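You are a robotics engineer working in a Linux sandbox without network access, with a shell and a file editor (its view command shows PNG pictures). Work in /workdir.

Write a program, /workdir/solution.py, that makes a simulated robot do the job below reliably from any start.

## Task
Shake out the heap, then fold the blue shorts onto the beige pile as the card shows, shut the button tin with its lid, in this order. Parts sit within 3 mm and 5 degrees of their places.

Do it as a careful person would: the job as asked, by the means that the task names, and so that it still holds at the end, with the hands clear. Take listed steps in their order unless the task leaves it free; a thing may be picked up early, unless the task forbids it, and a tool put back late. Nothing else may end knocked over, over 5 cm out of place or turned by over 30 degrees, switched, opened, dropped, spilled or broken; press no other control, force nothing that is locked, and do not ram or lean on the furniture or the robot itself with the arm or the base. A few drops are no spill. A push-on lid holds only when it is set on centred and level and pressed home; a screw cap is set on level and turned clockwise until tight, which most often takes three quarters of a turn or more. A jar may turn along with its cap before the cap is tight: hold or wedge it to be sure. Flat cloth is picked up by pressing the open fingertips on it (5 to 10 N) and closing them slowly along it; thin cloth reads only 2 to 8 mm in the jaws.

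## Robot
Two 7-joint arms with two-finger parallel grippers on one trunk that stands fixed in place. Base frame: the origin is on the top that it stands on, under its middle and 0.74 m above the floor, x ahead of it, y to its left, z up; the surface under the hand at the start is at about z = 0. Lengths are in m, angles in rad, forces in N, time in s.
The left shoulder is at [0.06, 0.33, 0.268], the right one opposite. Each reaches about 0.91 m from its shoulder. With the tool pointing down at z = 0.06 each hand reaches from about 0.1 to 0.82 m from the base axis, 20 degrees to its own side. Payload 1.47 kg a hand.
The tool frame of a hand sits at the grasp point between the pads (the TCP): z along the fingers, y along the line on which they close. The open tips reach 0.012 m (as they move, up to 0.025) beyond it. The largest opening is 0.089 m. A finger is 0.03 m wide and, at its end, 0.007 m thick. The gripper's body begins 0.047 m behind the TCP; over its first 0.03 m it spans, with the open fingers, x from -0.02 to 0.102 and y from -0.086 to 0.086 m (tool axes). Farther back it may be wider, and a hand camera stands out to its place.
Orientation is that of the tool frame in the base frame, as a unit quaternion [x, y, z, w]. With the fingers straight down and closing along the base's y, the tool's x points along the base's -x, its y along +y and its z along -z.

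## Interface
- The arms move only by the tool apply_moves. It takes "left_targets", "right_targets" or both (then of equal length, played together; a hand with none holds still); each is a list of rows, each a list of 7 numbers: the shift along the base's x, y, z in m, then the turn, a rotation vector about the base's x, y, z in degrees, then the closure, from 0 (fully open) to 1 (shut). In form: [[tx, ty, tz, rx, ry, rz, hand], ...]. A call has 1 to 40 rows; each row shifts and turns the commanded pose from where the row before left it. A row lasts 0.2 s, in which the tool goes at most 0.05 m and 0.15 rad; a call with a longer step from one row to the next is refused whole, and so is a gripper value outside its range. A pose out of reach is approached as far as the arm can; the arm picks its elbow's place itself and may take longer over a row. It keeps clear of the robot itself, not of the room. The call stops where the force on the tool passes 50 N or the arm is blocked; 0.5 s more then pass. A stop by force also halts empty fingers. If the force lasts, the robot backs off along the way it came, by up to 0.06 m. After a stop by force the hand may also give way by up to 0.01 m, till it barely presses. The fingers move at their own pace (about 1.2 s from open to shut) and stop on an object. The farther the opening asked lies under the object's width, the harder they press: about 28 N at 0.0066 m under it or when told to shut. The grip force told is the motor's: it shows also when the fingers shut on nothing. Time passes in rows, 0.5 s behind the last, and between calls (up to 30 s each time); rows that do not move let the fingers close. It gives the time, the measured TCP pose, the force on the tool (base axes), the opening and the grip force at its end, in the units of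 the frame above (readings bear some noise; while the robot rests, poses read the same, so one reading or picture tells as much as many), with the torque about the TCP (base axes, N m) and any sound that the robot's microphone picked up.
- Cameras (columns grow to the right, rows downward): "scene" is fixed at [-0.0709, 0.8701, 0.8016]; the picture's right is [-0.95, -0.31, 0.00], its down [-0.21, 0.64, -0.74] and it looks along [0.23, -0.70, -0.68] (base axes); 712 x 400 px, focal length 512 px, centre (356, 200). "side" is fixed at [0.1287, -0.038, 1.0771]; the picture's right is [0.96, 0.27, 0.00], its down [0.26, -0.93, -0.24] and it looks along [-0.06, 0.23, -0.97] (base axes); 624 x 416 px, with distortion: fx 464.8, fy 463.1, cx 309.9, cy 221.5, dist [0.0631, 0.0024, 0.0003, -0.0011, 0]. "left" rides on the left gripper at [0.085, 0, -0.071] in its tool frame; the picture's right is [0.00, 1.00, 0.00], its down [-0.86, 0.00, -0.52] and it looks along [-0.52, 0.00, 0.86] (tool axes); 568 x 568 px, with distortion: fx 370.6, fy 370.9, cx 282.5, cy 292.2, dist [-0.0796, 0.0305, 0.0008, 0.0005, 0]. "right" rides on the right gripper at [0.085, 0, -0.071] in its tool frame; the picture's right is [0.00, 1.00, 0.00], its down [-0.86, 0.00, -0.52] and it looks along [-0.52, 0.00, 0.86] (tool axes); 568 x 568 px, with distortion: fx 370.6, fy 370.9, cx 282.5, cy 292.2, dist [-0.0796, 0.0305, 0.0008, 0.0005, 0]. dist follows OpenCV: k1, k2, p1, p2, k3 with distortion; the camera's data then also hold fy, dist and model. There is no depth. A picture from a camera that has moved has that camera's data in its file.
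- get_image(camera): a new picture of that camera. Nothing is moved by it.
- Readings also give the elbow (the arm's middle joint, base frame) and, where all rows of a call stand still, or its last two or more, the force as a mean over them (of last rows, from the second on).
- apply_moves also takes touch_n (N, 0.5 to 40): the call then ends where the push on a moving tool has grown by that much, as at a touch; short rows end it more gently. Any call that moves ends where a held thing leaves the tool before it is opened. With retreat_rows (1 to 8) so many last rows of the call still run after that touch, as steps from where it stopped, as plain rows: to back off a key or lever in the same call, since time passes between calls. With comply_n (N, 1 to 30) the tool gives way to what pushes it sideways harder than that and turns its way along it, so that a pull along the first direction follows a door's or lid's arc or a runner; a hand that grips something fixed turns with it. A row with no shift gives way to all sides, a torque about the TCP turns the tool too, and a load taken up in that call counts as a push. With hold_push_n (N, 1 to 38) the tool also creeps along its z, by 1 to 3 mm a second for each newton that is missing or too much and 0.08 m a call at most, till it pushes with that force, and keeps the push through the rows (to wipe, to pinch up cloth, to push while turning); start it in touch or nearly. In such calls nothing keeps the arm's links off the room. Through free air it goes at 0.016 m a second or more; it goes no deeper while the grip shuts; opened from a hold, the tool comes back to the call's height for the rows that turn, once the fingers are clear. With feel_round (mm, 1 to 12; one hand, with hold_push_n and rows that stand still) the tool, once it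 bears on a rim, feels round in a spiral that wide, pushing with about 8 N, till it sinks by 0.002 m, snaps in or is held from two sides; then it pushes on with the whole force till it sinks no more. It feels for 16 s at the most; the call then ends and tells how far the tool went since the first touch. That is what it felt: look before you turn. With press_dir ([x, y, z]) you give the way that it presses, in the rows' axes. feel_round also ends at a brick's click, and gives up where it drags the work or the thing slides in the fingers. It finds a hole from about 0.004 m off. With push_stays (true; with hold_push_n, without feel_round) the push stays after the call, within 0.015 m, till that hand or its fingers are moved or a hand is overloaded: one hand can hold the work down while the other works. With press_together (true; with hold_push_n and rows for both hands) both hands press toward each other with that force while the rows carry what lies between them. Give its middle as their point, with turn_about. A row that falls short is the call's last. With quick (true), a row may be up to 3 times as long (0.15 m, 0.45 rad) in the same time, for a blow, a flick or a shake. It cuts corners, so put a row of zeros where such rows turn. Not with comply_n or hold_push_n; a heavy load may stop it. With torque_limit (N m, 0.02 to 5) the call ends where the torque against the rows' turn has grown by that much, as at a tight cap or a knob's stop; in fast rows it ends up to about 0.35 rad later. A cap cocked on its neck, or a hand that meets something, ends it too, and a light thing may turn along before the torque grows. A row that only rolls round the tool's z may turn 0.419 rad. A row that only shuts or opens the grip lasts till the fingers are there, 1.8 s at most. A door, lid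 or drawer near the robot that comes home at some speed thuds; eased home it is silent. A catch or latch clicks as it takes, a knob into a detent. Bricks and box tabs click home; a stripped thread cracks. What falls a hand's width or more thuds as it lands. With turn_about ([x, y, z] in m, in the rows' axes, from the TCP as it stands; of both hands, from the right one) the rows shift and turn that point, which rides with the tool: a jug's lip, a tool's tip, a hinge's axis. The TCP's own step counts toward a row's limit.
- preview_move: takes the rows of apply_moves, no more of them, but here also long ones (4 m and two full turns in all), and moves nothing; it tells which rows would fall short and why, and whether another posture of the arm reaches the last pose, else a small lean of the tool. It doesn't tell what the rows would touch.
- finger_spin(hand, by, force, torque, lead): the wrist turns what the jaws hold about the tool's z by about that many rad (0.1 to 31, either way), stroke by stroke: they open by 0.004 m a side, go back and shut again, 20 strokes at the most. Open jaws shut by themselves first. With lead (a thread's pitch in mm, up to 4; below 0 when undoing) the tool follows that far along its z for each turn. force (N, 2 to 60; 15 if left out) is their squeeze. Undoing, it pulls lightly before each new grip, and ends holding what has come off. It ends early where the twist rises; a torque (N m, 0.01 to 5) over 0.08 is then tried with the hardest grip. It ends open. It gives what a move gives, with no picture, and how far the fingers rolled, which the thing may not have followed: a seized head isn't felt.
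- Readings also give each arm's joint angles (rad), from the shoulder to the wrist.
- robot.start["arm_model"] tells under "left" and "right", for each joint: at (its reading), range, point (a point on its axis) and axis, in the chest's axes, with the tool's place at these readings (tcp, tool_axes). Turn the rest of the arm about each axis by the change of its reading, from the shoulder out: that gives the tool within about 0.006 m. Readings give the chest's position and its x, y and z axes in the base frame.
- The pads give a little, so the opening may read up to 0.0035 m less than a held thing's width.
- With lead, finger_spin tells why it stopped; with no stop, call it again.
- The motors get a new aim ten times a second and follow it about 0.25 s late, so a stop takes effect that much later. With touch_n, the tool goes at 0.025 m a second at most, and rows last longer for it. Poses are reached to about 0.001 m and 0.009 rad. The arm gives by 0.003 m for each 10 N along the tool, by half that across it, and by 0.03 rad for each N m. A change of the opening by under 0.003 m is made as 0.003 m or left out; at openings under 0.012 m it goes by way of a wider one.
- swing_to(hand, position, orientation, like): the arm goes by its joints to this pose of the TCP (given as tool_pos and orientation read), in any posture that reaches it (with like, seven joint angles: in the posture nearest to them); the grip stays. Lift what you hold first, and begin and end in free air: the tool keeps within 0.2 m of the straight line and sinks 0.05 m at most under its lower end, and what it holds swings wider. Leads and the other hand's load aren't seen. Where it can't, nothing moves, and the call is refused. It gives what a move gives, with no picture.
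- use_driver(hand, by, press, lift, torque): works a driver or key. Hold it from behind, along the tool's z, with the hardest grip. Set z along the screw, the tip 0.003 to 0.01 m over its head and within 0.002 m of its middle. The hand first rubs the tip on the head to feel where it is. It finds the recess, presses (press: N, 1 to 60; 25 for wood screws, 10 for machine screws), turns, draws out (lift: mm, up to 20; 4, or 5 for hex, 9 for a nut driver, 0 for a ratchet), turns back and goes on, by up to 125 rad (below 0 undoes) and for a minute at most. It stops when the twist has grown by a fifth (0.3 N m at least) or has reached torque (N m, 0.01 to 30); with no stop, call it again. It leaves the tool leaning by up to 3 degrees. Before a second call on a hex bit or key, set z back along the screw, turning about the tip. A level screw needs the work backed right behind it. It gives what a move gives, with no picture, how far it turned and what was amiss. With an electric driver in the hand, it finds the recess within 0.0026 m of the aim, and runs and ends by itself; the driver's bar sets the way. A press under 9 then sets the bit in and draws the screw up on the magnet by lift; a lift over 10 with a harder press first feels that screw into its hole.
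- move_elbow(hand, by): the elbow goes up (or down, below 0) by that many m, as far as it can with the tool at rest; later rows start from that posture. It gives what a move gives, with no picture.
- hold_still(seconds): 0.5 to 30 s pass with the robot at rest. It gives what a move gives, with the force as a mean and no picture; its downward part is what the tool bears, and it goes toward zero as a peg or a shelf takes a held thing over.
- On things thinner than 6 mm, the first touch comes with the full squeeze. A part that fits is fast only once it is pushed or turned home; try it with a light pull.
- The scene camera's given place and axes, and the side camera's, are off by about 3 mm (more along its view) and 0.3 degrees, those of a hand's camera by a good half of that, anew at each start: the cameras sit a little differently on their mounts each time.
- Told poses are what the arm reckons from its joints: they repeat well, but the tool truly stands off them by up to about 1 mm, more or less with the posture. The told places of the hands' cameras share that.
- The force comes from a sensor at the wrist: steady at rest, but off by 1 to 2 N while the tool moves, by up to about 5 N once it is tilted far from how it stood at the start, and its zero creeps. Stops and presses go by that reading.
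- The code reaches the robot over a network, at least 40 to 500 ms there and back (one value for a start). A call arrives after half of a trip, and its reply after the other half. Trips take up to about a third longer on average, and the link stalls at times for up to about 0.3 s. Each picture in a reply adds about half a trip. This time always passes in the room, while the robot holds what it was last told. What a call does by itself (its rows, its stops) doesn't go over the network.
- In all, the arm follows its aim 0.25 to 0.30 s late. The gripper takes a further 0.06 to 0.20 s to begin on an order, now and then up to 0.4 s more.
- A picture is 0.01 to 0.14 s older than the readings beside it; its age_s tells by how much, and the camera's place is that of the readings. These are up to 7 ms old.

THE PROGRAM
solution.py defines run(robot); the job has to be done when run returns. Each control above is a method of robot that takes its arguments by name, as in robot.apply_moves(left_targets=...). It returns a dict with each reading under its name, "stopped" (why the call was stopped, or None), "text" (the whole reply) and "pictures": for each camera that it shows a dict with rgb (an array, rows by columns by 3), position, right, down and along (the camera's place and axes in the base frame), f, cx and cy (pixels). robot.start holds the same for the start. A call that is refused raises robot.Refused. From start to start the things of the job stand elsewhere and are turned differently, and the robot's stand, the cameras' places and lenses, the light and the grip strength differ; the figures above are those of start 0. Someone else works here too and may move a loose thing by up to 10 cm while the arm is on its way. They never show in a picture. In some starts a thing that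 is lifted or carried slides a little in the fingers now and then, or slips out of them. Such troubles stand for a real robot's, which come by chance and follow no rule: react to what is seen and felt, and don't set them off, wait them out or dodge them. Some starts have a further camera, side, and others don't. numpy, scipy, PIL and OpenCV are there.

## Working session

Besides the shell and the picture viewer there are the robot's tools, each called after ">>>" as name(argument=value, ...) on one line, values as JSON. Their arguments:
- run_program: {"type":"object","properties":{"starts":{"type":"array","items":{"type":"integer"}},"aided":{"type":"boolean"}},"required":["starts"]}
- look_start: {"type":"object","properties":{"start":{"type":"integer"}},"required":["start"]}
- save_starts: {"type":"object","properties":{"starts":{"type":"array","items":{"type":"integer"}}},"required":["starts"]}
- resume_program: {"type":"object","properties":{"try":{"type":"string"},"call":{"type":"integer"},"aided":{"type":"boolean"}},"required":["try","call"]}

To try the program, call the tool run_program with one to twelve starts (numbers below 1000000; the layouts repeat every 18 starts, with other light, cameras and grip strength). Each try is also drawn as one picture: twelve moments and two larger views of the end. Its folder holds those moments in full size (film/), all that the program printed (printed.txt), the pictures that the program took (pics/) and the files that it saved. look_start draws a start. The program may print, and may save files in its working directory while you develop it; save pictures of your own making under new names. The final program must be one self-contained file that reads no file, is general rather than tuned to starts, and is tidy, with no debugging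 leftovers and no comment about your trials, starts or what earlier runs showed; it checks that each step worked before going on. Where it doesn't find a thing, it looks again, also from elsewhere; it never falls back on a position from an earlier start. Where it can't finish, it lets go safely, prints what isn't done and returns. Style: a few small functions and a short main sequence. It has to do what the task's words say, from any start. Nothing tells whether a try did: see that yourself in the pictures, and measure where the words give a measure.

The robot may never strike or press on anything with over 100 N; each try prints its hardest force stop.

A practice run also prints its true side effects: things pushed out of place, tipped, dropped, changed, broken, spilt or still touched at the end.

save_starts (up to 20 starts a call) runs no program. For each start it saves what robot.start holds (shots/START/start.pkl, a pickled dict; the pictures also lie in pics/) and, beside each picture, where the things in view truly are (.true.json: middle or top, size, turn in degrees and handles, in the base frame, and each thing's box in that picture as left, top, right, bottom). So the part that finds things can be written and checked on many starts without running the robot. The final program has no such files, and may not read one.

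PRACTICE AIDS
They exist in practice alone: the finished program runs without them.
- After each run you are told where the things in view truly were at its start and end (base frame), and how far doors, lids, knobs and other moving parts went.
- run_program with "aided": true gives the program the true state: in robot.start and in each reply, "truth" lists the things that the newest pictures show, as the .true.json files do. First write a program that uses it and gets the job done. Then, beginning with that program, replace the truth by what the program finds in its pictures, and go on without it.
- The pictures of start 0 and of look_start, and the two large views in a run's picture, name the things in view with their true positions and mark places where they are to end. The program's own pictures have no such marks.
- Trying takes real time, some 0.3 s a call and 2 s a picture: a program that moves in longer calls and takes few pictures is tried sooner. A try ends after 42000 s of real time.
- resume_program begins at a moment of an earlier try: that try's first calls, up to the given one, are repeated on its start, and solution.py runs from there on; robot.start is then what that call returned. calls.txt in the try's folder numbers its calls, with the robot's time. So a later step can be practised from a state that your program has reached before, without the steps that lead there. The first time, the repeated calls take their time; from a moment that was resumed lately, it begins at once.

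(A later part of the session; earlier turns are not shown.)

```bash
cd /workdir; sed -n 1,420p main.py
```

```text
"""Shakes out the blue shorts, folds them onto the pile and shuts the button tin."""
from collections import namedtuple

import cv2
import numpy as np
from scipy import ndimage
from scipy.spatial.transform import Rotation as Rot

HANDS = ("left", "right")
SIDE = {"left": 1, "right": -1}
OTHER = {"left": "right", "right": "left"}
SHOULDER = {h: np.array([0.06, 0.33 * s, 0.268]) for h, s in SIDE.items()}
FULL = 0.089
TIPS = 0.024
TABLE_EDGE = 0.485
PILE_TOP, BOARD_TOP = 0.04, 0.01
HANG_AT, HANG_TOP = np.array([0.35, 0.05]), 0.84
VIEW_TURNS = (100, 75, 50)

# Outlines as (down from the waist, out from the centre line).
HALF = np.array([[0, 0], [0, 0.185], [0.04, 0.185], [0.15, 0.228], [0.28, 0.258], [0.465, 0.29], [0.465, 0.07], [0.28, 0]])
FOLDED = np.array([[0, 0], [0, 0.19], [0.04, 0.19], [0.075, 0.205], [0.075, 0.30], [0.24, 0.29], [0.27, 0.278], [0.27, 0]])
BOARD = np.array([[-0.02, -0.01], [-0.02, 0.335], [0.285, 0.335], [0.285, -0.01]])

CELL = 0.002
GX, GY = np.meshgrid(np.arange(0.0, 0.62, CELL), np.arange(-0.66, 0.66, CELL), indexing="ij")
GRID = np.stack([GX, GY], -1)

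P = dict(spread=(0.86, 0.86), late=0, first=False, lift1=0.16, brush=0.03, left=["S1"], right="S1", hold=50, swing=True, lid=False, cloth=True)
GRIPS = dict(S1=dict(bite=0.04, gap=0.052, leans=(8, 25), force=7), S2=dict(bite=0.04, gap=0.055, leans=(15, 15), force=7),
             S3=dict(bite=0.035, gap=0.05, leans=(5, 10), force=10), S4=dict(bite=0.05, gap=0.065, leans=(8, 25), force=7),
             X0=dict(bite=0.02, gap=0.05, leans=(0, 0), force=7), X1=dict(bite=0.022, gap=0.08, leans=(0, 0), force=10),
             X2=dict(bite=0.012, gap=0.055, leans=(15, 15), force=8))

# Fingertips close at a place; they start shifted from it and lean first one way, then another.
Grip = namedtuple("Grip", "at yaw gap shift leans", defaults=(np.zeros(2), np.zeros((2, 2))))
# Round things, with the mix of red, green and blue in which they stand out from what lies round them.
Disc = namedtuple("Disc", "name radius top mix least")
LID, TIN = Disc("lid", 0.0275, 0.025, (-1, 2, 0), 0.75), Disc("tin", 0.024, 0.036, (1, -2, 1), 0.38)
SHUT = LID._replace(top=0.04)


class Trouble(Exception):
    """A step did not work."""


def note(*args, **more):
    pass


# ---------------------------------------------------------------- geometry

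def unit(v):
    return np.asarray(v, float) / (np.linalg.norm(v) + 1e-12)


def heading(deg):
    return np.array([np.cos(np.radians(deg)), np.sin(np.radians(deg))])


def bearing(v):
    return np.degrees(np.arctan2(v[1], v[0]))


class Frame:
    """Axes on the table: the first points down the garment from its waist, the second to the left."""

    def __init__(self, origin, angle):
        self.origin, self.angle = np.asarray(origin, float), angle
        self.axes = np.array([heading(angle), heading(angle + 90)])

    def at(self, down, out):
        return self.origin + np.array([down, out]) @ self.axes

    def local(self, points):
        return (points - self.origin) @ self.axes.T

    def mask(self, outline):
        cells = (self.origin + outline @ self.axes - GRID[0, 0]) / CELL
        return cv2.fillPoly(np.zeros(GX.shape, np.uint8), [np.round(cells[:, ::-1]).astype(np.int32)], 1) > 0


# ---------------------------------------------------------------- arms

def attitude(hand, state):
    """Tool orientation for a state (x, y, z, yaw, lean x, lean y, opening), leaned further if out of reach."""
    upright = Rot.from_euler("z", state[3], degrees=True) * Rot.from_quat([1, 0, 0, 0])
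    arm = state[:3] - SHOULDER[hand]

    def leaned(extra):
        lean = np.radians(state[4:6] + extra * unit(arm[:2]))
        return Rot.from_rotvec([lean[1], -lean[0], 0]) * upright

    def span(extra):
        along = leaned(extra).apply([0, 0, 1])
        back = arm - 0.247 * along
        axial = back @ along
        return np.hypot(axial, np.sqrt(max(back @ back - axial ** 2, 0)) - 0.076)

    extra = 0.0
    while span(extra) > 0.625 and extra < 110:
        extra += 1.0
    while extra <= 0 and span(extra) < 0.135 and extra > -45:
        extra -= 1.0
    return leaned(extra)


class Arms:
    """Both hands, moved along straight lines between states."""

    def __init__(self, robot):
        self.robot, self.now = robot, robot.start
        self.state, self.sent = {}, {}

    def tcp(self, hand):
        return np.array(self.now[hand + "_tool_pos"], float)

    def width(self, hand):
        return self.now[hand + "_gripper_width"]

    def holds(self, hand):
        return self.state[hand][6] == 0 and self.width(hand) > 0.0005

    def picture(self, camera):
        return self.robot.get_image(camera=camera)["pictures"][camera]

    def sync(self, hand):
        self.state[hand][:3] = self.tcp(hand)
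        self.sent[hand] = (self.tcp(hand), Rot.from_quat(self.now[hand + "_orientation"]))

    def swing(self, hand, at, yaw, lean, gap):
        state = np.array([*at, yaw, *lean, gap], float)
        azimuth = np.radians(bearing(state[:2] - SHOULDER[hand][:2])) * -SIDE[hand]
        try:
            self.now = self.robot.swing_to(hand=hand, position=state[:3].tolist(), like=[azimuth, -0.5, 0, 1.8, 0, 1.2, 0],
                                           orientation=attitude(hand, state).as_quat().tolist())
        except self.robot.Refused:
            return self.move({hand: dict(at=state)}, speed=0.08)
        self.state[hand] = state
        self.sync(hand)

    def goal(self, hand, at=(), z=None, up=0.0, yaw=None, lean=None, gap=None):
        s = self.state[hand].copy()
        s[:len(at)] = at
        for part, value in ((2, z), (3, yaw), (slice(4, 6), lean), (6, gap)):
            if value is not None:
                s[part] = value
        s[2] += up
        return s

    def rows(self, goals, speed, count):
        """Rows that take the hands from their states to these goals together."""
        turn = 0.14 if speed <= 0.05 else 0.3
        while True:
            rows, ends = {h: [] for h in goals}, {}
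            for h, goal in goals.items():
                pos, rot = self.sent[h]
                off = (attitude(h, self.state[h]).inv() * rot).as_rotvec()
                for share in np.arange(1, count + 1) / count:
                    s = self.state[h] + (goal - self.state[h]) * share
                    r = attitude(h, s) * Rot.from_rotvec(off * (1 - share))
                    rows[h].append([*(s[:3] - pos), *(r * rot.inv()).as_rotvec(degrees=True), np.clip(1 - s[6] / FULL, 0, 1)])
                    pos, rot = s[:3], r
                ends[h] = (pos, rot)
            steps = np.concatenate(list(rows.values()))
            over = max(np.linalg.norm(steps[:, :3], axis=1).max() / speed,
                       np.radians(np.linalg.norm(steps[:, 3:6], axis=1).max()) / turn)
            if over <= 1 or count > 200:
                self.state.update(goals)
                self.sent.update(ends)
                return rows
            count = max(count + 1, int(count * min(over, 2)))

    def move(self, *legs, speed=0.045, **options):
        """Each leg maps hands to changes (at, z, up, yaw, lean, gap) and may set speed or rows. True if all was done."""
        hands = [h for h in HANDS if any(h in leg for leg in legs)]
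        rows = {h: [] for h in hands}
        for leg in legs:
            goals = {h: self.goal(h, **leg.get(h, {})) for h in hands}
            if leg.get("speed", speed) > 0.05:
                options["quick"] = True
            for h, more in self.rows(goals, leg.get("speed", speed), leg.get("rows", 1)).items():
                rows[h] += more
        for first in range(0, len(rows[hands[0]]), 40):
            targets = {h + "_targets": np.array(rows[h][first:first + 40]).tolist() for h in hands}
            self.now = self.robot.apply_moves(**targets, **options)
            if self.now["stopped"]:
                break
        short = max(np.linalg.norm(self.tcp(h) - self.sent[h][0]) for h in hands) > 0.008
        note("move", arms=self, hands=hands)
        if short or self.now["stopped"] or "hold_push_n" in options:
            for h in hands:
                self.sync(h)
        return not (short or self.now["stopped"])

    def carry(self, holders, *legs, **options):
        """A move after which these hands must still hold cloth."""
        done = self.move(*legs, **options)
        if not all(self.holds(h) for h in holders):
            raise Trouble("the cloth is not in the fingers")
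        return done


def overhead(hand, x, y, height=0.5):
    """Goal at which the hand's camera looks straight down on (x, y)."""
    yaw = bearing(np.array([x, y]) - SHOULDER[hand][:2]) * 0.5
    return dict(at=[*(np.array([x, y]) - 0.036 * heading(yaw)), height - 0.105], yaw=yaw, lean=31 * heading(yaw), gap=FULL)


def sideways(hand, target, back, z, turn=90, lean=40):
    """Goal at which the open hand points in at target from its own side, with its camera underneath."""
    yaw = turn * SIDE[hand]
    return dict(at=[*(target[:2] + back * heading(yaw)), z], yaw=yaw, lean=-lean * heading(yaw), gap=FULL)


def viewpoint(hand, turn=VIEW_TURNS[0]):
    return sideways(hand, HANG_AT, 0.22, 0.14, turn, 50)


def tips_at(place, z, lean=(0, 0), **more):
    """Goal that has the ends of the fingers at this place and height."""
    tilt = np.radians(np.linalg.norm(lean))
    return dict(at=[*(place - TIPS * np.sin(tilt) * unit(lean)), z + TIPS * np.cos(tilt)], lean=lean, **more)


def shake(hands, times, depth=0.09):
    return [{**{h: dict(up=s * depth) for h in hands}, "speed": 0.14} for _ in range(times) for s in (-1, 0, 1, 0)]


# ---------------------------------------------------------------- pictures

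def project(pic, points):
    d = np.asarray(points, float) - pic["position"]
    depth = np.maximum(d @ pic["along"], 1e-3)
    x, y = d @ pic["right"] / depth, d @ pic["down"] / depth
    k1, k2, p1, p2, k3 = pic.get("dist", np.zeros(5))
    r = np.minimum(x * x + y * y, 2.0)
    s = 1 + k1 * r + k2 * r * r + k3 * r ** 3
    x, y = x * s + 2 * p1 * x * y + p2 * (r + 2 * x * x), y * s + p1 * (r + 2 * y * y) + 2 * p2 * x * y
    return np.stack([pic["cx"] + pic["f"] * x, pic["cy"] + pic.get("fy", pic["f"]) * y], -1)


def sample(pic, image, points):
    uv = project(pic, points).astype(np.float32)
    return cv2.remap(image, uv[..., 0], uv[..., 1], cv2.INTER_LINEAR)


def unhidden(pic):
    """Pixels of a hand's picture that its open fingers leave free."""
    rows, cols = np.indices(pic["rgb"].shape[:2])
    x, y = (cols - pic["cx"]) / pic["f"], (rows - pic["cy"]) / pic["f"]
    return (((abs(x) < 0.34) | (y < 0.12)) & (y < 0.68)).astype(np.float32)


def blue(pic, least):
    rgb = cv2.GaussianBlur(pic["rgb"].astype(np.float32), (0, 0), 0.8)
    tint = (rgb[..., 2] - rgb[..., 0]) / (rgb[..., 2] + rgb[..., 0] + 10)
    return ((tint > least) & (rgb.min(2) < 215) & ((tint > 0) | (rgb.max(2) < 150))).astype(np.float32)


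def largest(mask):
    labels, count = ndimage.label(mask)
    return labels == 1 + np.argmax(np.bincount(labels.ravel())[1:]) if count else mask


def plane(z):
    return np.dstack([GX, GY, np.broadcast_to(z, GX.shape)])


def find_pile(pic):
    """The pile's frame, with the origin at the right end of its waistband."""
    rgb = cv2.GaussianBlur(sample(pic, pic["rgb"], plane(PILE_TOP)).astype(np.float32), (0, 0), 0.8) + 5
    r, g, b = np.log(rgb).transpose(2, 0, 1)
    olive = (g - r > -0.29) & (g - r < -0.06) & (b - g < -0.27) & (r > 4) & (r < 5.5)
    core = largest(ndimage.binary_erosion(olive, iterations=15))
    if not core.any():
        return None
    alike = (abs(g - r - np.median((g - r)[core])) < 0.055) & (abs(r - np.median(r[core]) + 0.1) < 0.28)
    mask = ndimage.binary_fill_holes(largest(ndimage.binary_opening(alike, iterations=3)))
    rim = GRID[mask & ~ndimage.binary_erosion(mask)]

    def on_edges(angle):
        reach = Frame([0, 0], angle).local(rim) * [1, -1]
        return np.exp(-((reach - np.percentile(reach, 94, axis=0)) / 0.002) ** 2).sum()

    turned = Frame([0, 0], max(np.arange(-30, 30, 0.25), key=on_edges))
    down, out = turned.local(rim).T
    far, right = np.percentile(down, 94) + CELL / 2, np.percentile(out, 6) - CELL / 2
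    if not (0.24 < far - np.percentile(down, 5) < 0.31 and 0.24 < np.percentile(out, 99) - right < 0.36):
        return None
    return Frame(turned.at(far - FOLDED[:, 0].max(), right), turned.angle)


def ground(pile):
    """Height of what cloth would lie on, over the grid."""
    return np.maximum(BOARD_TOP * pile.mask(BOARD), PILE_TOP * pile.mask(FOLDED))


def cloth_map(pics, pile, thickness=0.005):
    """Where the shorts lie; each cell is taken from the nearest camera that sees it."""
    points = plane(ndimage.gaussian_filter(ground(pile), 5) + thickness)
    cloth, nearest = np.zeros(GX.shape, bool), np.full(GX.shape, np.inf)
    for pic in pics:
        far = np.linalg.norm(GRID - pic["position"][:2], axis=2)
        better = (sample(pic, unhidden(pic), points) > 0.5) & (far < nearest)
        cloth[better], nearest[better] = sample(pic, blue(pic, -0.05), points)[better] > 0.5, far[better]
    cloth &= np.hypot(GX, GY) > 0.09
    return ndimage.binary_fill_holes(largest(ndimage.binary_opening(cloth, iterations=2)))


def lower_edge(pic, empty):
    """Height below which the camera sees no hanging cloth, over the grid; empty is the same view without it."""
    eye = np.asarray(pic["position"])
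    bearings = bearing(HANG_AT - eye[:2]) + np.arange(-28, 28, 0.25)
    slopes = np.arange(0.03, -0.5, -0.004)
    rays = np.stack(np.broadcast_arrays(*heading(bearings), slopes[:, None]), -1)
    now, before = (np.log(sample(pic, cv2.GaussianBlur(p["rgb"].astype(np.float32), (0, 0), 1.2), eye + rays) + 8) for p in (pic, empty))
    change = now - before
    change -= np.median(change[-30:], axis=(0, 1))
    cloth = (change[..., 2] - change[..., 0] > 0.3) | (change[..., 0] < -0.65)
    labels = ndimage.label(ndimage.binary_opening(cloth, iterations=2))[0]
    hanging = (labels > 0) & np.isin(labels, labels[slopes > -0.12]) & (np.bincount(labels.ravel())[labels] > 100)
    edge = np.where(hanging, slopes[:, None], 0.5).min(0)
    towards = (np.degrees(np.arctan2(GY - eye[1], GX - eye[0])) - bearings[0] + 90) % 360 - 90 + bearings[0]
    return eye[2] + np.linalg.norm(GRID - eye[:2], axis=2) * np.interp(towards, bearings, edge, 0.5, 0.5)


def lowest_tip(pics, empties):
    """The lowest end of the hanging cloth, from views round it."""
    bottom = ndimage.gaussian_filter(np.max([lower_edge(*pair) for pair in zip(pics, empties)], axis=0), 1.5)
    bottom[np.linalg.norm(GRID - HANG_AT, axis=2) > 0.15] = 1
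    low = np.unravel_index(bottom.argmin(), bottom.shape)
    eye = np.asarray(pics[1]["position"])
    slope = (bottom - eye[2]) / (np.linalg.norm(GRID - eye[:2], axis=2) + 1e-3)
    labels = ndimage.label((slope < slope[low] + 0.025) & (np.linalg.norm(GRID - GRID[low], axis=2) < 0.05))[0]
    lobe = labels == labels[low]
    return np.array([*GRID[lobe].mean(0), np.percentile(bottom[lobe], 25)])


def find_disc(pic, disc, near, reach):
    """Middle of a round thing within reach of a place, by the contrast along its rim."""
    shade = np.log(cv2.GaussianBlur(pic["rgb"].astype(np.float32), (0, 0), 0.7) + 10) @ np.float32(disc.mix)
    circle = heading(np.arange(0, 360, 5)).T

    def around(place, reach, step):
        steps = np.arange(-reach, reach, step)
        return place + np.stack(np.meshgrid(steps, steps), -1).reshape(-1, 2)

    def contrast(middles, radius, other, enough):
        rim, beside = (sample(pic, shade, np.insert(middles[:, None] + r * circle, 2, disc.top, 2)) for r in (radius, other))
        return np.tanh((rim - beside) / enough).mean(1)

    middles = around(near, reach, 0.0025)
    scores = contrast(middles, disc.radius - 0.0022, disc.radius + 0.0022, 0.15)
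    if disc is TIN:
        scores = np.minimum(scores, 2 * contrast(middles, disc.radius - 0.0022, disc.radius / 2, 0.15))
    middles = around(middles[scores.argmax()], 0.004, 0.0002)
    fits = np.max([contrast(middles, r - 0.0008, r + 0.0008, 0.4) for r in disc.radius * np.arange(0.94, 1.09, 0.02)], axis=0)
    note("disc", disc=disc, score=scores.max(), at=middles[fits.argmax()])
    return middles[fits.argmax()] if scores.max() > disc.least else None


def overlap(cloth, frame, outline, upto):
    """Share that the cloth has in common with an outline, on the table and down to upto."""
    zone = (frame.local(GRID)[..., 0] < upto) & (GX < TABLE_EDGE)
    shape = frame.mask(outline)
    return (cloth & shape & zone).sum() / max(((cloth | shape) & zone).sum(), 1)


def edge_at(points, down, side):
    """How far the cloth reaches to one side at some distance from the waist."""
    row = points[abs(points[:, 0] - down) < 0.015, 1]
    if not len(row):
        raise Trouble("the shorts do not lie as they should")
    return side * np.percentile(side * row, 99)


# ---------------------------------------------------------------- cloth

def locate_pile(arms):
    for x, y, height in ((0.36, -0.36, 0.465), (0.34, -0.28, 0.55), (0.30, -0.40, 0.55)):
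        arms.move({"right": overhead("right", x, y, height)}, speed=0.08)
        pile = find_pile(arms.picture("right"))
        if pile:
            return pile
    raise Trouble("the pile is not seen")


def survey(arms, pile, y, thickness=0.005, hands=HANDS):
    """Map of the shorts from the hands, held over the table beside y, or from one hand over it."""
    arms.move({h: overhead(h, 0.32, y + 0.17 * SIDE[h]) if len(hands) > 1 else overhead(h, 0.25, y, 0.56) for h in hands}, speed=0.08)
    cloth = cloth_map([arms.picture(h) for h in hands], pile, thickness)
    if cloth.sum() * CELL ** 2 < 0.01:
        raise Trouble("the shorts are not seen")
    return cloth


def pinch(arms, pile, grips, thickness=0.006, force=6):
    """Press the open fingertips on the cloth and close them along it."""
    floor = ground(pile)
    under = {h: floor[np.linalg.norm(GRID - g.at - g.shift, axis=2) < 0.025 + g.gap / 2] for h, g in grips.items()}
    z = {h: under[h].max() + thickness + 0.004 for h in grips}
    sink = max(z[h] - under[h].min() for h in grips)
    arms.move({**{h: tips_at(g.at + g.shift, z[h] + 0.08, g.leans[0], yaw=g.yaw, gap=g.gap) for h, g in grips.items()}, "speed": 0.08},
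              {h: dict(up=-0.08) for h in grips})
    still = {h: {} for h in grips}
    arms.carry(grips, {**still, "rows": int(sink / 0.0032) + 1},
               {**{h: tips_at(g.at, z[h], g.leans[1], gap=0.0) for h, g in grips.items()}, "rows": 6}, still, hold_push_n=force)


def take_heap(arms, pile):
    """Pinch the shorts at a tip of their outline; tells which hand has them."""
    cloth = survey(arms, pile, 0.03, 0.02)
    points = GRID[cloth & (GX > 0.15) & (GX < TABLE_EDGE - 0.02)]
    middle = points.mean(0)
    tip = points[np.argmax(np.linalg.norm(points - middle, axis=1))]
    inward = unit(points[np.linalg.norm(points - tip, axis=1) < 0.07].mean(0) - tip)
    spot = tip + 0.025 * inward
    hand = "left" if spot[1] > 0 else "right"
    if np.linalg.norm(spot - SHOULDER[hand][:2]) < 0.22:
```

```bash
cd /workdir; sed -n 420,742p main.py
```

```text
    if np.linalg.norm(spot - SHOULDER[hand][:2]) < 0.22:
        hand = OTHER[hand]
    arms.move({OTHER[hand]: overhead(OTHER[hand], 0.36, 0.42 * -SIDE[hand])}, speed=0.08)
    pinch(arms, pile, {hand: Grip(spot, (bearing(inward) + 90) % 180 - 90, 0.055)}, thickness=0.02)
    arms.carry([hand], {hand: dict(up=0.12)})
    return hand


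def views(arms, hand, turns):
    pics = []
    for turn in turns:
        if pics:
            arms.move({hand: viewpoint(hand, turn)}, speed=0.08)
        pics.append(arms.picture(hand))
    return pics


def find_lowest(arms, holder, length):
    """Shake the shorts by one hand, calm them on the table and find their lowest tip just above it."""
    free = OTHER[holder]
    level = dict(at=[*HANG_AT, HANG_TOP], yaw=60 * SIDE[holder], lean=85 * unit(HANG_AT - SHOULDER[holder][:2]))
    arms.carry([holder], {holder: level, free: viewpoint(free), "speed": 0.07}, *shake([holder], 2))
    empties = views(arms, free, VIEW_TURNS)[::-1]
    arms.carry([holder], {holder: dict(z=length - 0.1), "speed": 0.08}, {"rows": 2}, {holder: dict(z=length + 0.06), "speed": 0.03})
    for _ in range(8):
        bottom = lower_edge(arms.picture(free), empties[0])[abs(np.linalg.norm(GRID - arms.tcp(free)[:2], axis=2) - 0.22) < CELL].min()
        note("hang", arms=arms, holder=holder, bottom=bottom)
        if 0.03 < bottom < 0.085:
            return lowest_tip(views(arms, free, VIEW_TURNS[::-1]), empties)
        step = 0.06 - np.clip(bottom, 0, 0.13)
        arms.carry([holder], {holder: dict(z=np.clip(arms.tcp(holder)[2] + step, 0.25, HANG_TOP)), "speed": 0.03})
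    raise Trouble("the hanging shorts are not seen")


def take_lowest(arms, holder, length):
    """Grip the lowest tip with the free hand; tells how far it hung below the other."""
    free = OTHER[holder]
    for _ in range(3):
        tip = find_lowest(arms, holder, length)
        tip = note("tip", arms=arms, holder=holder, tip=tip) or tip
        length = arms.tcp(holder)[2] - tip[2]

        def jaws(back, z):
            return {**sideways(free, np.array(tip), back, z, 90, 70), "gap": 0.07}

        arms.carry([holder], {holder: dict(z=length + 0.155), free: jaws(0.14, 0.145), "speed": 0.03}, {free: jaws(0.0, 0.135)},
                   {free: jaws(0.0, 0.177), "speed": 0.025})
        note("before grip", arms=arms, free=free)
        arms.carry([holder], {free: dict(gap=0.0)})
        note("gripped", arms=arms, free=free)
        if arms.holds(free):
            return np.linalg.norm(arms.tcp(holder) - arms.tcp(free))
        arms.move({free: dict(gap=FULL)}, {free: viewpoint(free)})
    raise Trouble("the lowest tip was missed")


def hand_over(arms, giver, length):
    """Bring the lower hand up, and open the other once it is below."""
    taker, apart = OTHER[giver], max(0.22, 0.5 * length)

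    def pair(z_giver, z_taker):
        return {h: dict(at=[HANG_AT[0], HANG_AT[1] + SIDE[h] * apart / 2, z], yaw=90 * SIDE[h], lean=[0, -35 * SIDE[h]])
                for h, z in ((giver, z_giver), (taker, z_taker))}

    arms.carry([taker], pair(0.5, 0.5), pair(0.35, 0.35 + 0.6 * length), {giver: dict(gap=FULL)},
               {giver: sideways(giver, HANG_AT, 0.26, 0.3)}, speed=0.07)
    return taker


def lay_open(arms, y, length):
    """Shake the shorts by both hands, swing their lower edge in and draw them out on the table."""

    def pair(x, z, share=0.0, **more):
        half = length * np.interp(share, [0, 1], P["spread"]) / 2
        return {**{h: dict(at=[x, y + SIDE[h] * half, z], yaw=90 * SIDE[h], lean=[0, 0]) for h in HANDS}, **more}

    arms.carry(HANDS, pair(0.33, 0.62, speed=0.07), *shake(HANDS, 3))
    note("spread", arms=arms)
    arms.carry(HANDS, pair(0.18, 0.535, rows=4), pair(0.18, 0.495, rows=1 + P["late"]), pair(0.19, 0.455), pair(0.22, 0.42),
               pair(0.38, 0.29, 0.5), pair(0.54, 0.15, 1), pair(0.605, 0.07, 1), speed=0.05)
    note("laid held", arms=arms)


def open_shorts(cloth):
    """Frame of the shorts if they lie open."""
    points = GRID[cloth]
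    right, left = (points[np.argmax(points @ [-1, 0.75 * side])] for side in (-1, 1))
    shorts = Frame((left + right) / 2, bearing(left - right) - 90)
    fit = overlap(cloth, shorts, np.vstack([HALF, HALF[::-1] * [1, -1]]), 0.26)
    good = fit > 0.85 and abs(shorts.angle) < 15
    good = note("open", cloth=cloth, frame=shorts, fit=fit, waist=np.linalg.norm(left - right), good=good) or good
    return shorts if good else None


def shake_out(arms, pile, y, holder):
    """Go from lowest tip to lowest tip until the hands have both outer hem corners and the shorts come to lie open."""
    length, ready = 0.56, P["first"]
    for _ in range(12):
        length = take_lowest(arms, holder, length)
        if not (ready and length > 0.6):
            holder, length, ready = hand_over(arms, holder, length), 0.68, True
            continue
        lay_open(arms, y, length)
        free, holder = holder, OTHER[holder]
        arms.move({free: dict(gap=FULL)}, {free: dict(up=0.2), "speed": 0.07})
        if open_shorts(survey(arms, pile, y, hands=[free])):
            arms.move({holder: dict(gap=FULL)}, {holder: dict(up=0.2), "speed": 0.07})
            return
        note("again", arms=arms)
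        arms.carry([holder], {free: sideways(free, HANG_AT, 0.26, 0.3), holder: dict(at=[0.5, y + 0.2 * SIDE[holder], 0.3])}, speed=0.07)
        length, ready = 0.68, False
    raise Trouble("the shorts do not come open")


def fold_legs(arms, pile, y):
    """Lay the right half on the left one, by its waist corner and its hip."""
    cloth = survey(arms, pile, y)
    shorts = open_shorts(cloth)
    if not shorts:
        raise Trouble("the shorts do not lie open")
    local = shorts.local(GRID[cloth])
    downs = {"right": min(0.255, TABLE_EDGE - 0.03 - shorts.at(0, -0.27)[0]), "left": 0.025}
    edges = {h: (edge_at(local, down, -1), edge_at(local, down, 1)) for h, down in downs.items()}
    grips = {h: Grip(shorts.at(downs[h], edges[h][0] + 0.008), shorts.angle, 0.04) for h in downs}
    for h, grip in grips.items():
        arms.swing(h, [*grip.at, 0.14], grip.yaw, [0, 0], FULL)
    pinch(arms, pile, grips)

    def swept(turn, rise=0.0, out=0.0):
        legs = {}
        for h, (source, target) in edges.items():
            middle, radius = (source + target) / 2, (target - source) / 2 - 0.025
            z = TIPS + 0.02 + PILE_TOP * (1 - turn / 180) + P["lift1"] * np.sin(np.radians(turn)) + rise
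            legs[h] = dict(at=[*shorts.at(downs[h], middle - radius * np.cos(np.radians(turn)) + out), z],
                           lean=[0, -25 * SIDE[h] * min(turn / 90, 1)])
        return legs

    arms.carry(HANDS, *[swept(turn) for turn in (25, 55, 90, 125, 155, 180)])
    note("leg held", arms=arms)
    arms.move({h: dict(gap=0.04) for h in HANDS}, {**swept(180, 0.015, P["brush"]), "speed": 0.02}, swept(180, 0.09, P["brush"] + 0.02))
    arms.move({"right": dict(at=[0.45, y - 0.1, 0.25]), "speed": 0.08})


def doubled_shorts(cloth):
    """Frame of the doubled shorts, with the origin at the waist end of their fold."""
    points = GRID[cloth]
    corner = points[np.argmax(points @ [-1, -1])]
    rough = Frame(corner, 0).local(points)
    downs = np.arange(0.04, 0.23, 0.02)
    slope, offset = np.polyfit(downs, [edge_at(rough, down, -1) for down in downs], 1)
    shorts = Frame(corner + [0, offset], np.degrees(np.arctan(slope)))
    local = shorts.local(points)
    shorts = Frame(shorts.at(np.percentile(local[(local[:, 1] > 0.02) & (local[:, 1] < 0.17), 0], 1), 0), shorts.angle)
    fit = overlap(cloth, shorts, HALF, 0.26)
    note("doubled", cloth=cloth, frame=shorts, fit=fit)
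    if fit < 0.75:
        raise Trouble("the legs do not lie on each other")
    return shorts


def edge_grip(shorts, local, hand, kind):
    g, inward = GRIPS[kind], -SIDE[hand] * shorts.axes[1]
    scoop = kind[0] == "S"
    down = min(0.245 if scoop else 0.262, TABLE_EDGE - (0.01 if scoop else g["gap"] / 2) - max(shorts.at(0, 0)[0], shorts.at(0, 0.26)[0]))
    out = edge_at(local, down, SIDE[hand]) - SIDE[hand] * g["bite"]
    return Grip(shorts.at(down, out), shorts.angle + (0 if scoop else 90 * SIDE[hand]), g["gap"], -inward * g["gap"] / 2 * scoop,
                np.outer(g["leans"], inward))


def fold_onto_pile(arms, pile, y):
    """Lift the doubled shorts by their fold line and draw them out on the pile, waistband on top."""
    cloth = survey(arms, pile, y + 0.1)
    shorts = doubled_shorts(cloth)
    local = shorts.local(GRID[cloth])
    kinds = {"right": P["right"]}
    for n, kinds["left"] in enumerate(P["left"]):
        grips = {h: edge_grip(shorts, local, h, kinds[h]) for h in HANDS}
        pinch(arms, pile, {h: grips[h] for h in (["left"] if n else HANDS)}, thickness=0.01, force=GRIPS[kinds["left"]]["force"])
        if note("scooped", arms=arms, kinds=kinds, grips=grips):
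            break
    spots = {h: shorts.local(g.at) for h, g in grips.items()}
    scoop = {h: kinds[h][0] == "S" for h in HANDS}
    ends = {h: spots[h][0] - (0 if scoop[h] else grips[h].gap / 2 - 0.005) for h in HANDS}
    wider = 0.0

    def pair(frame, back, z, lean=0.0, extra=0.0, apart=0.0, **more):
        return {**{h: tips_at(frame.at(ends[h] - back, spots[h][1] + (wider + extra) * (h == "left") + SIDE[h] * apart * scoop[h]), z,
                              -SIDE[h] * P["hold"] * frame.axes[1] if scoop[h] else -lean * frame.axes[0],
                              yaw=frame.angle + grips[h].yaw - shorts.angle) for h in HANDS}, **more}

    arms.carry(HANDS, pair(shorts, 0.03, 0.18), pair(shorts, 0.08, 0.38))
    before = arms.tcp("left")
    arms.carry(HANDS, pair(shorts, 0.08, 0.38, extra=0.05), touch_n=3)
    wider = (arms.tcp("left") - before)[:2] @ shorts.axes[1] - 0.006
    note("stretched", arms=arms, wider=wider, spots=spots)
    target, reach = Frame(pile.at(0, 0.005), pile.angle), np.mean(list(ends.values()))

    def over(down, height, **more):
        return pair(target, reach - down, PILE_TOP + height, 30, **more)

    arms.carry(HANDS, pair(shorts, 0.08, 0.38), *shake(HANDS, 2, 0.06), over(0.1, reach + 0.08, speed=0.05), {"rows": 2})
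    note("over pile", arms=arms)
    start = [over(0.03, reach + 0.04, rows=2), over(0.03, reach + 0.01), over(0.04, reach - 0.035)] if P["swing"] else \
        [over(-0.015, reach + 0.03, rows=5), {"rows": 2}, over(0.03, reach - 0.035)]
    arms.carry(HANDS, *start, over(reach - 0.04, 0.07, speed=0.03), over(reach, 0.028, speed=0.02), speed=0.05)
    note("on pile", arms=arms)
    arms.move({h: dict(gap=0.025 if scoop[h] else 0.05) for h in HANDS}, over(reach + 0.005, 0.045, apart=0.05, speed=0.02),
              over(reach + 0.03, 0.16, apart=0.07))
    note("done", arms=arms, pile=pile)


def regain(arms, pile):
    """Get the shorts into one hand, from wherever they are; tells which."""
    holders = [h for h in HANDS if arms.holds(h)]
    if len(holders) == 2:
        return hand_over(arms, min(HANDS, key=lambda h: arms.tcp(h)[2]), 0.2)
    arms.move({h: dict(gap=FULL) for h in HANDS if h not in holders}, {h: dict(z=max(arms.tcp(h)[2], 0.25)) for h in HANDS})
    return holders[0] if holders else take_heap(arms, pile)


def fold_shorts(arms):
    pile = locate_pile(arms)
    y = pile.at(0.135, 0.46)[1]
    shake_out(arms, pile, y, regain(arms, pile))
    fold_legs(arms, pile, y)
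    fold_onto_pile(arms, pile, y)


# ---------------------------------------------------------------- tin

def look_for(arms, disc, spot, height, yaw, reach):
    """Look down with the left hand, the spot a little ahead of what the fingers may hold."""
    goal = dict(at=[*(spot - 0.07 * heading(yaw)), height - 0.105], yaw=yaw, lean=31 * heading(yaw))
    arms.move({"left": goal}, speed=0.07)
    return find_disc(arms.picture("left"), disc, spot, reach)


def locate_disc(arms, disc):
    """Middle of a round thing, from two opposite views, in which the camera's errors cancel."""
    for x, y, yaw in ((0.30, 0.40, 70), (0.30, 0.54, -70), (0.36, 0.47, 0)):
        spot = look_for(arms, disc, np.array([x, y]), 0.42, yaw, 0.2)
        if spot is not None:
            first, second = (look_for(arms, disc, spot, 0.25, yaw, 0.05) for yaw in (-80, 100))
            if first is not None and second is not None and np.linalg.norm(first - second) < 0.015:
                return (first + second) / 2
    raise Trouble(f"the {disc.name} is not seen")


def lower_on(arms, spot, start, end):
    """Lower the upright left hand over a spot until it touches."""
    arms.move({"left": dict(at=[*spot, 0.11], yaw=30, lean=[0, 0]), "speed": 0.07}, {"left": dict(z=start)})
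    arms.move({"left": dict(z=end)}, touch_n=3)


def feel_top(arms, spot):
    arms.move({"left": dict(z=max(arms.tcp("left")[2], 0.1))}, {"left": dict(gap=0.02)})
    lower_on(arms, spot, 0.085, 0.03)
    return arms.tcp("left")[2] - TIPS


def take_lid(arms):
    lid = locate_disc(arms, LID)
    top = feel_top(arms, lid)
    note("lid top", arms=arms, top=top, at=lid)
    if top < 0.012:
        raise Trouble("the lid is not where it was seen")
    arms.move({"left": dict(up=0.015)})
    arms.move({"left": dict(gap=0.075)}, {"left": dict(z=top + 0.008)}, {"left": dict(gap=0.0)}, {"left": dict(z=0.12)})
    if abs(arms.width("left") - 2 * LID.radius) > 0.004:
        raise Trouble("the lid is not in the fingers")


def shut_tin(arms):
    take_lid(arms)
    tin = locate_disc(arms, TIN)
    if not arms.holds("left"):
        raise Trouble("the lid has left the fingers")
    lower_on(arms, tin, 0.075, 0.04)
    note("lid set", arms=arms, at=tin)
    if arms.tcp("left")[2] < 0.043:
        raise Trouble("the tin is not under the lid")
    arms.move({"left": dict(gap=0.075)})
    feel_top(arms, tin)
    arms.move({"left": {}, "rows": 5}, hold_push_n=25)
    top = arms.tcp("left")[2] - TIPS
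    note("lid pressed", arms=arms, top=top, at=tin)
    arms.move({"left": dict(z=0.12)})
    if abs(top - SHUT.top) > 0.004 or look_for(arms, SHUT, tin, 0.3, 30, 0.008) is None:
        raise Trouble("the lid does not sit on the tin")


# ---------------------------------------------------------------- job

def let_go(arms):
    """Set down on the free middle of the table whatever the hands hold, and lift them clear."""
    for h in HANDS:
        if arms.holds(h):
            arms.move({h: dict(z=max(arms.tcp(h)[2], 0.2))}, {h: dict(at=[0.33, 0.12 + 0.13 * SIDE[h], 0.2], lean=[0, 0])}, {h: dict(z=0.07)})
            arms.move({h: dict(z=0.025)}, touch_n=3)
        arms.move({h: dict(gap=FULL)}, {h: dict(z=max(arms.tcp(h)[2], 0.25))})


def attempt(arms, step, times):
    for _ in range(times):
        try:
            step(arms)
            return True
        except Trouble as trouble:
            note("trouble", arms=arms, what=trouble)
    return False


def run(robot):
    arms = Arms(robot)
    arms.swing("right", **overhead("right", 0.36, -0.36, 0.465))
    arms.swing("left", **overhead("left", 0.32, 0.2))
    if P["lid"]:
        for _ in range(3):
            if attempt(arms, shut_tin, 1):
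                break
            let_go(arms)
    if P["cloth"]:
        attempt(arms, fold_shorts, 3)
```

```bash
cd /workdir; cat dev.py; cat lg.py; cat tr.py; cat fin.py; cat pn.py; cat dual.py
```

```text
# ================= development hooks
import time, traceback
T0 = time.time()
LOG = open("log.txt", "w", buffering=1)
SEEN = {}


def log(*a):
    LOG.write(" ".join(str(x) for x in a).replace(", ", ",") + "\n")


def r3(v):
    return np.round(np.asarray(v, float), 3).tolist()


def _picture(self, camera):
    g = self.robot.get_image(camera=camera)
    SEEN.update({t["name"]: t for t in g.get("truth", [])})
    return g["pictures"][camera]


Arms.picture = _picture
_am = Arms.__init__


class Counted:
    def __init__(self, robot):
        self.r, self.n = robot, 0
        self.start, self.Refused = robot.start, robot.Refused

    def __getattr__(self, name):
        def call(**kw):
            self.n += 1
            return getattr(self.r, name)(**kw)
        return call


def true(arms, tag, cams=("scene",)):
    for c in cams:
        if c in arms.robot.start["pictures"]:
            arms.picture(c)
    t = SEEN.get("blue shorts")
    if t:
        log(f"#{arms.robot.n}", tag, "TRUE", t["own_corners"], "neck", t["neck"], "open", t["lies_open"], "top", t["top_z"],
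            {k: v for k, v in t.items() if k not in ("own_corners", "neck", "lies_open", "top_z", "name", "centre", "box", "corners")} or "")
        return np.array(t["own_corners"])
    log(f"#{arms.robot.n}", tag)


def note(tag, arms=None, **k):
    if tag == "move":
        L = arms.now
        out = f"  #{arms.robot.n} t{L['time']:.1f} r{time.time()-T0:.0f}"
        for h in k["hands"]:
            e = arms.tcp(h) - arms.sent[h][0]
            a = (Rot.from_quat(L[h + "_orientation"]) * arms.sent[h][1].inv()).magnitude()
            out += f" | {h[0]} {r3(arms.tcp(h))} w{1000*arms.width(h):.1f} F{L[h+'_ft_force']}"
            if np.linalg.norm(e) > 0.008 or a > 0.06:
                out += f" OFF {r3(e)} {a:.2f} q{np.round(L[h+'_joint angles'],2).tolist()}"
        log(out, *[l[:260] for l in L["text"].split("\n") if not l.startswith(("left_", "right_", "chest", "time", "left joints", "right joints"))])
    elif tag == "disc":
        t = SEEN.get("red button tin" if k["disc"].name == "tin" else "button tin lid")
        log("#disc", k["disc"].name, f"{k['score']:.2f}", t and np.round(1000 * (np.array(k["at"]) - t["centre"][:2]), 1))
    elif tag.startswith("lid"):
        arms.picture("left")
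        a, b = SEEN.get("red button tin"), SEEN.get("button tin lid")
        log("#" + tag, f"z {arms.tcp('left')[2]:.4f} at", np.round(k["at"], 4), "tin", a and a["centre"], "lid", b and b["centre"], b and b.get("tilt"))
    elif tag == "hang":
        true(arms, f"hang {k['holder']} {r3(arms.tcp(k['holder']))} bottom {k['bottom']:.3f}", ())
    elif tag == "tip":
        tip = k["tip"]
        T = true(arms, f"tip {r3(tip)}", ())
        if T is not None and AID:
            d = np.linalg.norm(T - arms.tcp(k["holder"]), axis=1)
            want = T[1 - d[:2].argmin()] if d[:2].min() < 0.07 else T[T[:, 2].argmin()]
            if np.linalg.norm(want - tip) > 0.045 and want[2] < 0.14:
                log("AID tip", r3(want))
                return tuple(want - [0, 0, 0.012])
    elif tag in ("before grip", "gripped"):
        true(arms, tag + f" {r3(arms.tcp(k['free']))} w{1000*arms.width(k['free']):.1f}", (k["free"],))
    elif tag in ("open", "doubled"):
        T = true(ARMS[0], f"{tag} origin {r3(k['frame'].origin)} angle {k['frame'].angle:.1f} " + " ".join(f"{n}={v}" for n, v in k.items() if n not in ("cloth", "frame")), ())
        if tag == "open" and T is not None:
            SEEN["bottom"] = 0 if T[3, 1] > T[2, 1] else 1
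            SEEN["before"] = None
            return AID and T[:2, 0].min() > 0.45 and T[2:, 0].max() < 0.3
        SEEN["before"] = T
    elif tag == "scooped":
        kind, g = k["kinds"]["left"], k["grips"]["left"]
        if not AID or SEEN.get("before") is None:
            return True
        arms.move({"left": dict(up=0.09)})
        T = true(arms, f"scooped {k['kinds']} at {r3(g.at)} w{1000*arms.width('left'):.1f}", ("left", "scene"))
        i = SEEN["bottom"]
        moved = np.linalg.norm(T - SEEN["before"], axis=1)
        held = moved[i] > 0.03
        log("HELD" if held else "MISSED", kind, "bottom H", r3(moved[i]), "top H", r3(moved[1 - i]))
        if held or kind == P["left"][-1]:
            return True
        arms.move({"left": dict(up=-0.075)}, {"left": dict(gap=0.04)}, {"left": dict(at=g.at + [0, 0.03], up=0.015), "speed": 0.02}, {"left": dict(up=0.08)})
        SEEN["before"] = true(arms, "put back", ("left",))
    elif tag in ("trouble", "again"):
        true(arms, f"{tag} {k.get('what')}")
        if arms.now["time"] > CAP:
            raise SystemError("out of practice time")
    elif tag == "done":
        pile = k["pile"]
        arms.move({"right": overhead("right", *pile.at(0.15, 0.12), 0.5), "left": overhead("left", 0.36, 0.15)}, speed=0.08)
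        true(arms, f"done pile {r3(pile.origin)} {pile.angle}", ("right", "left", "scene"))
        log(SEEN.get("blue shorts"))
        arms.move({"right": sideways("right", pile.at(0.13, 0), 0.12, 0.1, 90, 45)}, speed=0.06)
        arms.picture("right")
    else:
        true(arms, tag + " " + " ".join(f"{n}={v}" for n, v in k.items()), ("scene", "side"))


ARMS, CAP = [], 110


def _init(self, robot):
    _am(self, robot)
    ARMS.append(self)


Arms.__init__ = _init
_run = run


def run(robot):
    key = round(robot.start["right_tool_pos"][2], 4)
    P.update(VARIANTS.get(key, {}))
    log(key, P)
    robot = Counted(robot)
    try:
        _run(robot)
        print("finished")
    except Exception as e:
        log(traceback.format_exc()[-600:])
        print("ended:", repr(e)[:200])
        for c in ("scene", "left", "right"):
            robot.get_image(camera=c)


AID = True
import sys,re
full='-f' in sys.argv
for s in [a for a in sys.argv[2:] if a!='-f']:
    print('==',s)
    for l in open(f'runs/{sys.argv[1]}_start{s}/log.txt'):
        l=l.rstrip()
        if l.startswith('  #'):
            if 'touch' in l or 'changed by as much' in l: continue
            if 'OFF' in l or 'stop' in l or 'left the' in l or 'slip' in l or re.search(r'\] [a-zA-Z]{2}',l): print(re.sub(r' q\[[^]]*\]','',re.sub(r' F\[[^]]*\]','',l))[:200])
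        elif l.startswith(('#','AID','HELD','MISSED','Trace')):
            if not full and re.match(r'#\d+ (hang|before grip|spread|laid held|leg held|stretched|over pile|on pile|put back)',l): continue
            l=re.sub(r'np.float64\((-?\d\.\d{1,3})\d*\)',r'\1',re.sub(r'(\d\.\d{3})\d+',r'\1',l)).replace('0.','.').replace(' TRUE','')
            if not full: l=re.sub(r' neck .*','',l)
            if not full and re.match(r'#\d+ (scooped|doubled|open|done|again|trouble)',l): l=re.sub(r' \[\[.*','',l)
            print(l[:230])
import sys,re,numpy as np
tags=sys.argv[2].split(',')
for s in sys.argv[3:]:
    print('==',s)
    for l in open(f'runs/{sys.argv[1]}_start{s}/log.txt'):
        for t in tags:
            if re.match(r'#\d+ '+t,l) and 'TRUE' in l:
                m=re.search(r'TRUE (\[\[.*?\]\]) neck (\[.*?\])',l); T=np.array(eval(m[1])+[eval(m[2])])
                print(f'{t:10s}',' | '.join('%4d %4d %4d'%tuple(np.round(p*1000)) for p in T))
# fin.py RUN starts : final overhead views in the pile's frame, with the pile outline
import sys,re,numpy as np,cv2
from lib import *
from pn import find
OUT=np.array([[0,0],[0,0.19],[0.04,0.19],[0.075,0.205],[0.075,0.30],[0.24,0.29],[0.27,0.278],[0.27,0]])
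def pview(f,o,a,z=0.058,res=0.0009,box=(-0.05,0.33,-0.05,0.35),outline=OUT):
    p=loadpic(f); a=np.radians(a); A=np.array([[np.cos(a),np.sin(a)],[-np.sin(a),np.cos(a)]])
    U,V=np.meshgrid(np.arange(box[1],box[0],-res),np.arange(box[3],box[2],-res),indexing='ij')
    XY=o+np.stack([U,V],-1)@A
    uv=proj(p,np.dstack([XY,np.full(U.shape,z)])).astype(np.float32)
    im=cv2.remap(p['rgb'],uv[...,0],uv[...,1],cv2.INTER_CUBIC).astype(np.float32)
    m=im[...,2]>im[...,0]
    if m.any(): im*=115/np.median(im[m])
    g=np.log(np.maximum(im.mean(2),0)+5); d=cv2.GaussianBlur(g,(0,0),0.0007/res)-cv2.GaussianBlur(g,(0,0),0.005/res)
    im=im*np.exp(np.clip(d,-0.15,0.15)*2*m)[...,None]
    im=np.ascontiguousarray(np.clip(im,0,255).astype(np.uint8)[...,::-1])
    cv2.polylines(im,[np.stack([(box[3]-outline[:,1])/res,(box[1]-outline[:,0])/res],1).astype(np.int32)],True,(0,255,255),1)
    return im
if __name__=='__main__':
    ims=[];lab=[]
    for s in sys.argv[2:]:
        d=f'runs/{sys.argv[1]}_start{s}'
        L=[l for l in open(d+'/log.txt') if re.match(r'#\d+ done pile',l)]
        for l,fs in zip(L,find(d,'done',3)):
            m=re.search(r'pile (\[.*?\]) (\S+)',l)
            ims.append(pview(fs[0],np.array(eval(m[1])),float(m[2]))); lab.append(s)
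    cv2.imwrite('v/a.png',mont(ims,4,None,lab))
# pn.py run start tag [k]: picture files taken at the call before the log line with this tag
import sys,re,glob
def calls(d):
    return [l.split()[-1] for l in open(d+'/calls.txt')]
def picmap(d):
    fs=sorted(f for f in glob.glob(d+'/pics/*.png') if not f.split('/')[-1].startswith('000'))
    idx=[i+1 for i,c in enumerate(calls(d)) if c=='get_image']
    return dict(zip(idx[-len(fs):],fs))
def find(d,tag,k=2):
    m=picmap(d); out=[]
    for l in open(d+'/log.txt'):
        if l.startswith('#') and l.split(' ',1)[1].startswith(tag):
            n=int(l.split()[0][1:]); out.append([m[i] for i in sorted(m) if i<=n][-k:])
    return out
if __name__=='__main__':
    k=int(sys.argv[3])
    for s in sys.argv[4:]:
        for fs in find(f'runs/{sys.argv[1]}_start{s}',sys.argv[2],k): print(','.join(fs))
# dual.py box res cols  left.png,right.png ... : stitched ortho
from lib import *
import sys
def view(fs,box,res,z=0.005):
    x0,x1,y0,y1=box
    xs=np.arange(x1,x0,-res); ys=np.arange(y1,y0,-res); X,Y=np.meshgrid(xs,ys,indexing='ij')
    o=None;best=np.full(X.shape,9.)
    for f in fs:
        p=loadpic(f); im=ortho(p,x0,x1,y0,y1,res,z).astype(np.float32)
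        uv=proj(p,np.stack([X,Y,np.full_like(X,z)],-1)); x=(uv[...,0]-p['cx'])/p['f']; y=(uv[...,1]-p['cy'])/p['f']
        d=np.hypot(X-p['position'][0],Y-p['position'][1])+(~(((abs(x)<.34)|(y<.12))&(y<.68)&(abs(x)<.74)&(y>-.76)))*2
        m=im[...,2]>im[...,0]
        if m.any(): im*=115/np.median(im[m])
        if o is None:o=im.copy()
        o[d<best]=im[d<best]; best=np.minimum(best,d)
    g=np.log(o.mean(2)+5); d=cv2.GaussianBlur(g,(0,0),0.0007/res)-cv2.GaussianBlur(g,(0,0),0.005/res)
    o=o*np.exp(np.clip(d,-0.15,0.15)*2*(o[...,2]>o[...,0]))[...,None]
    o=np.ascontiguousarray(np.clip(o,0,255).astype(np.uint8)[...,::-1])
    for x in np.arange(np.ceil(x0*20)/20,x1,0.05):
        for y in np.arange(np.ceil(y0*20)/20,y1,0.05): cv2.circle(o,(int((y1-y)/res),int((x1-x)/res)),1,(255,255,255),-1)
    for x in np.arange(np.ceil(x0*10)/10,x1,0.1): cv2.putText(o,'%.1f'%x,(2,int((x1-x)/res)+4),0,0.4,(255,255,255))
    for y in np.arange(np.ceil(y0*10)/10,y1,0.1): cv2.putText(o,'%.1f'%y,(int((y1-y)/res)-10,o.shape[0]-4),0,0.4,(255,255,255))
    return o
if __name__=='__main__':
    box=eval(sys.argv[1]); res=float(sys.argv[2]); cols=int(sys.argv[3]); fs=sys.argv[4:]
    cv2.imwrite('v/a.png',mont([view(f.split(','),box,res) for f in fs],cols,None,[f.split(',')[0][5:].replace('pics/','') for f in fs]))
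```

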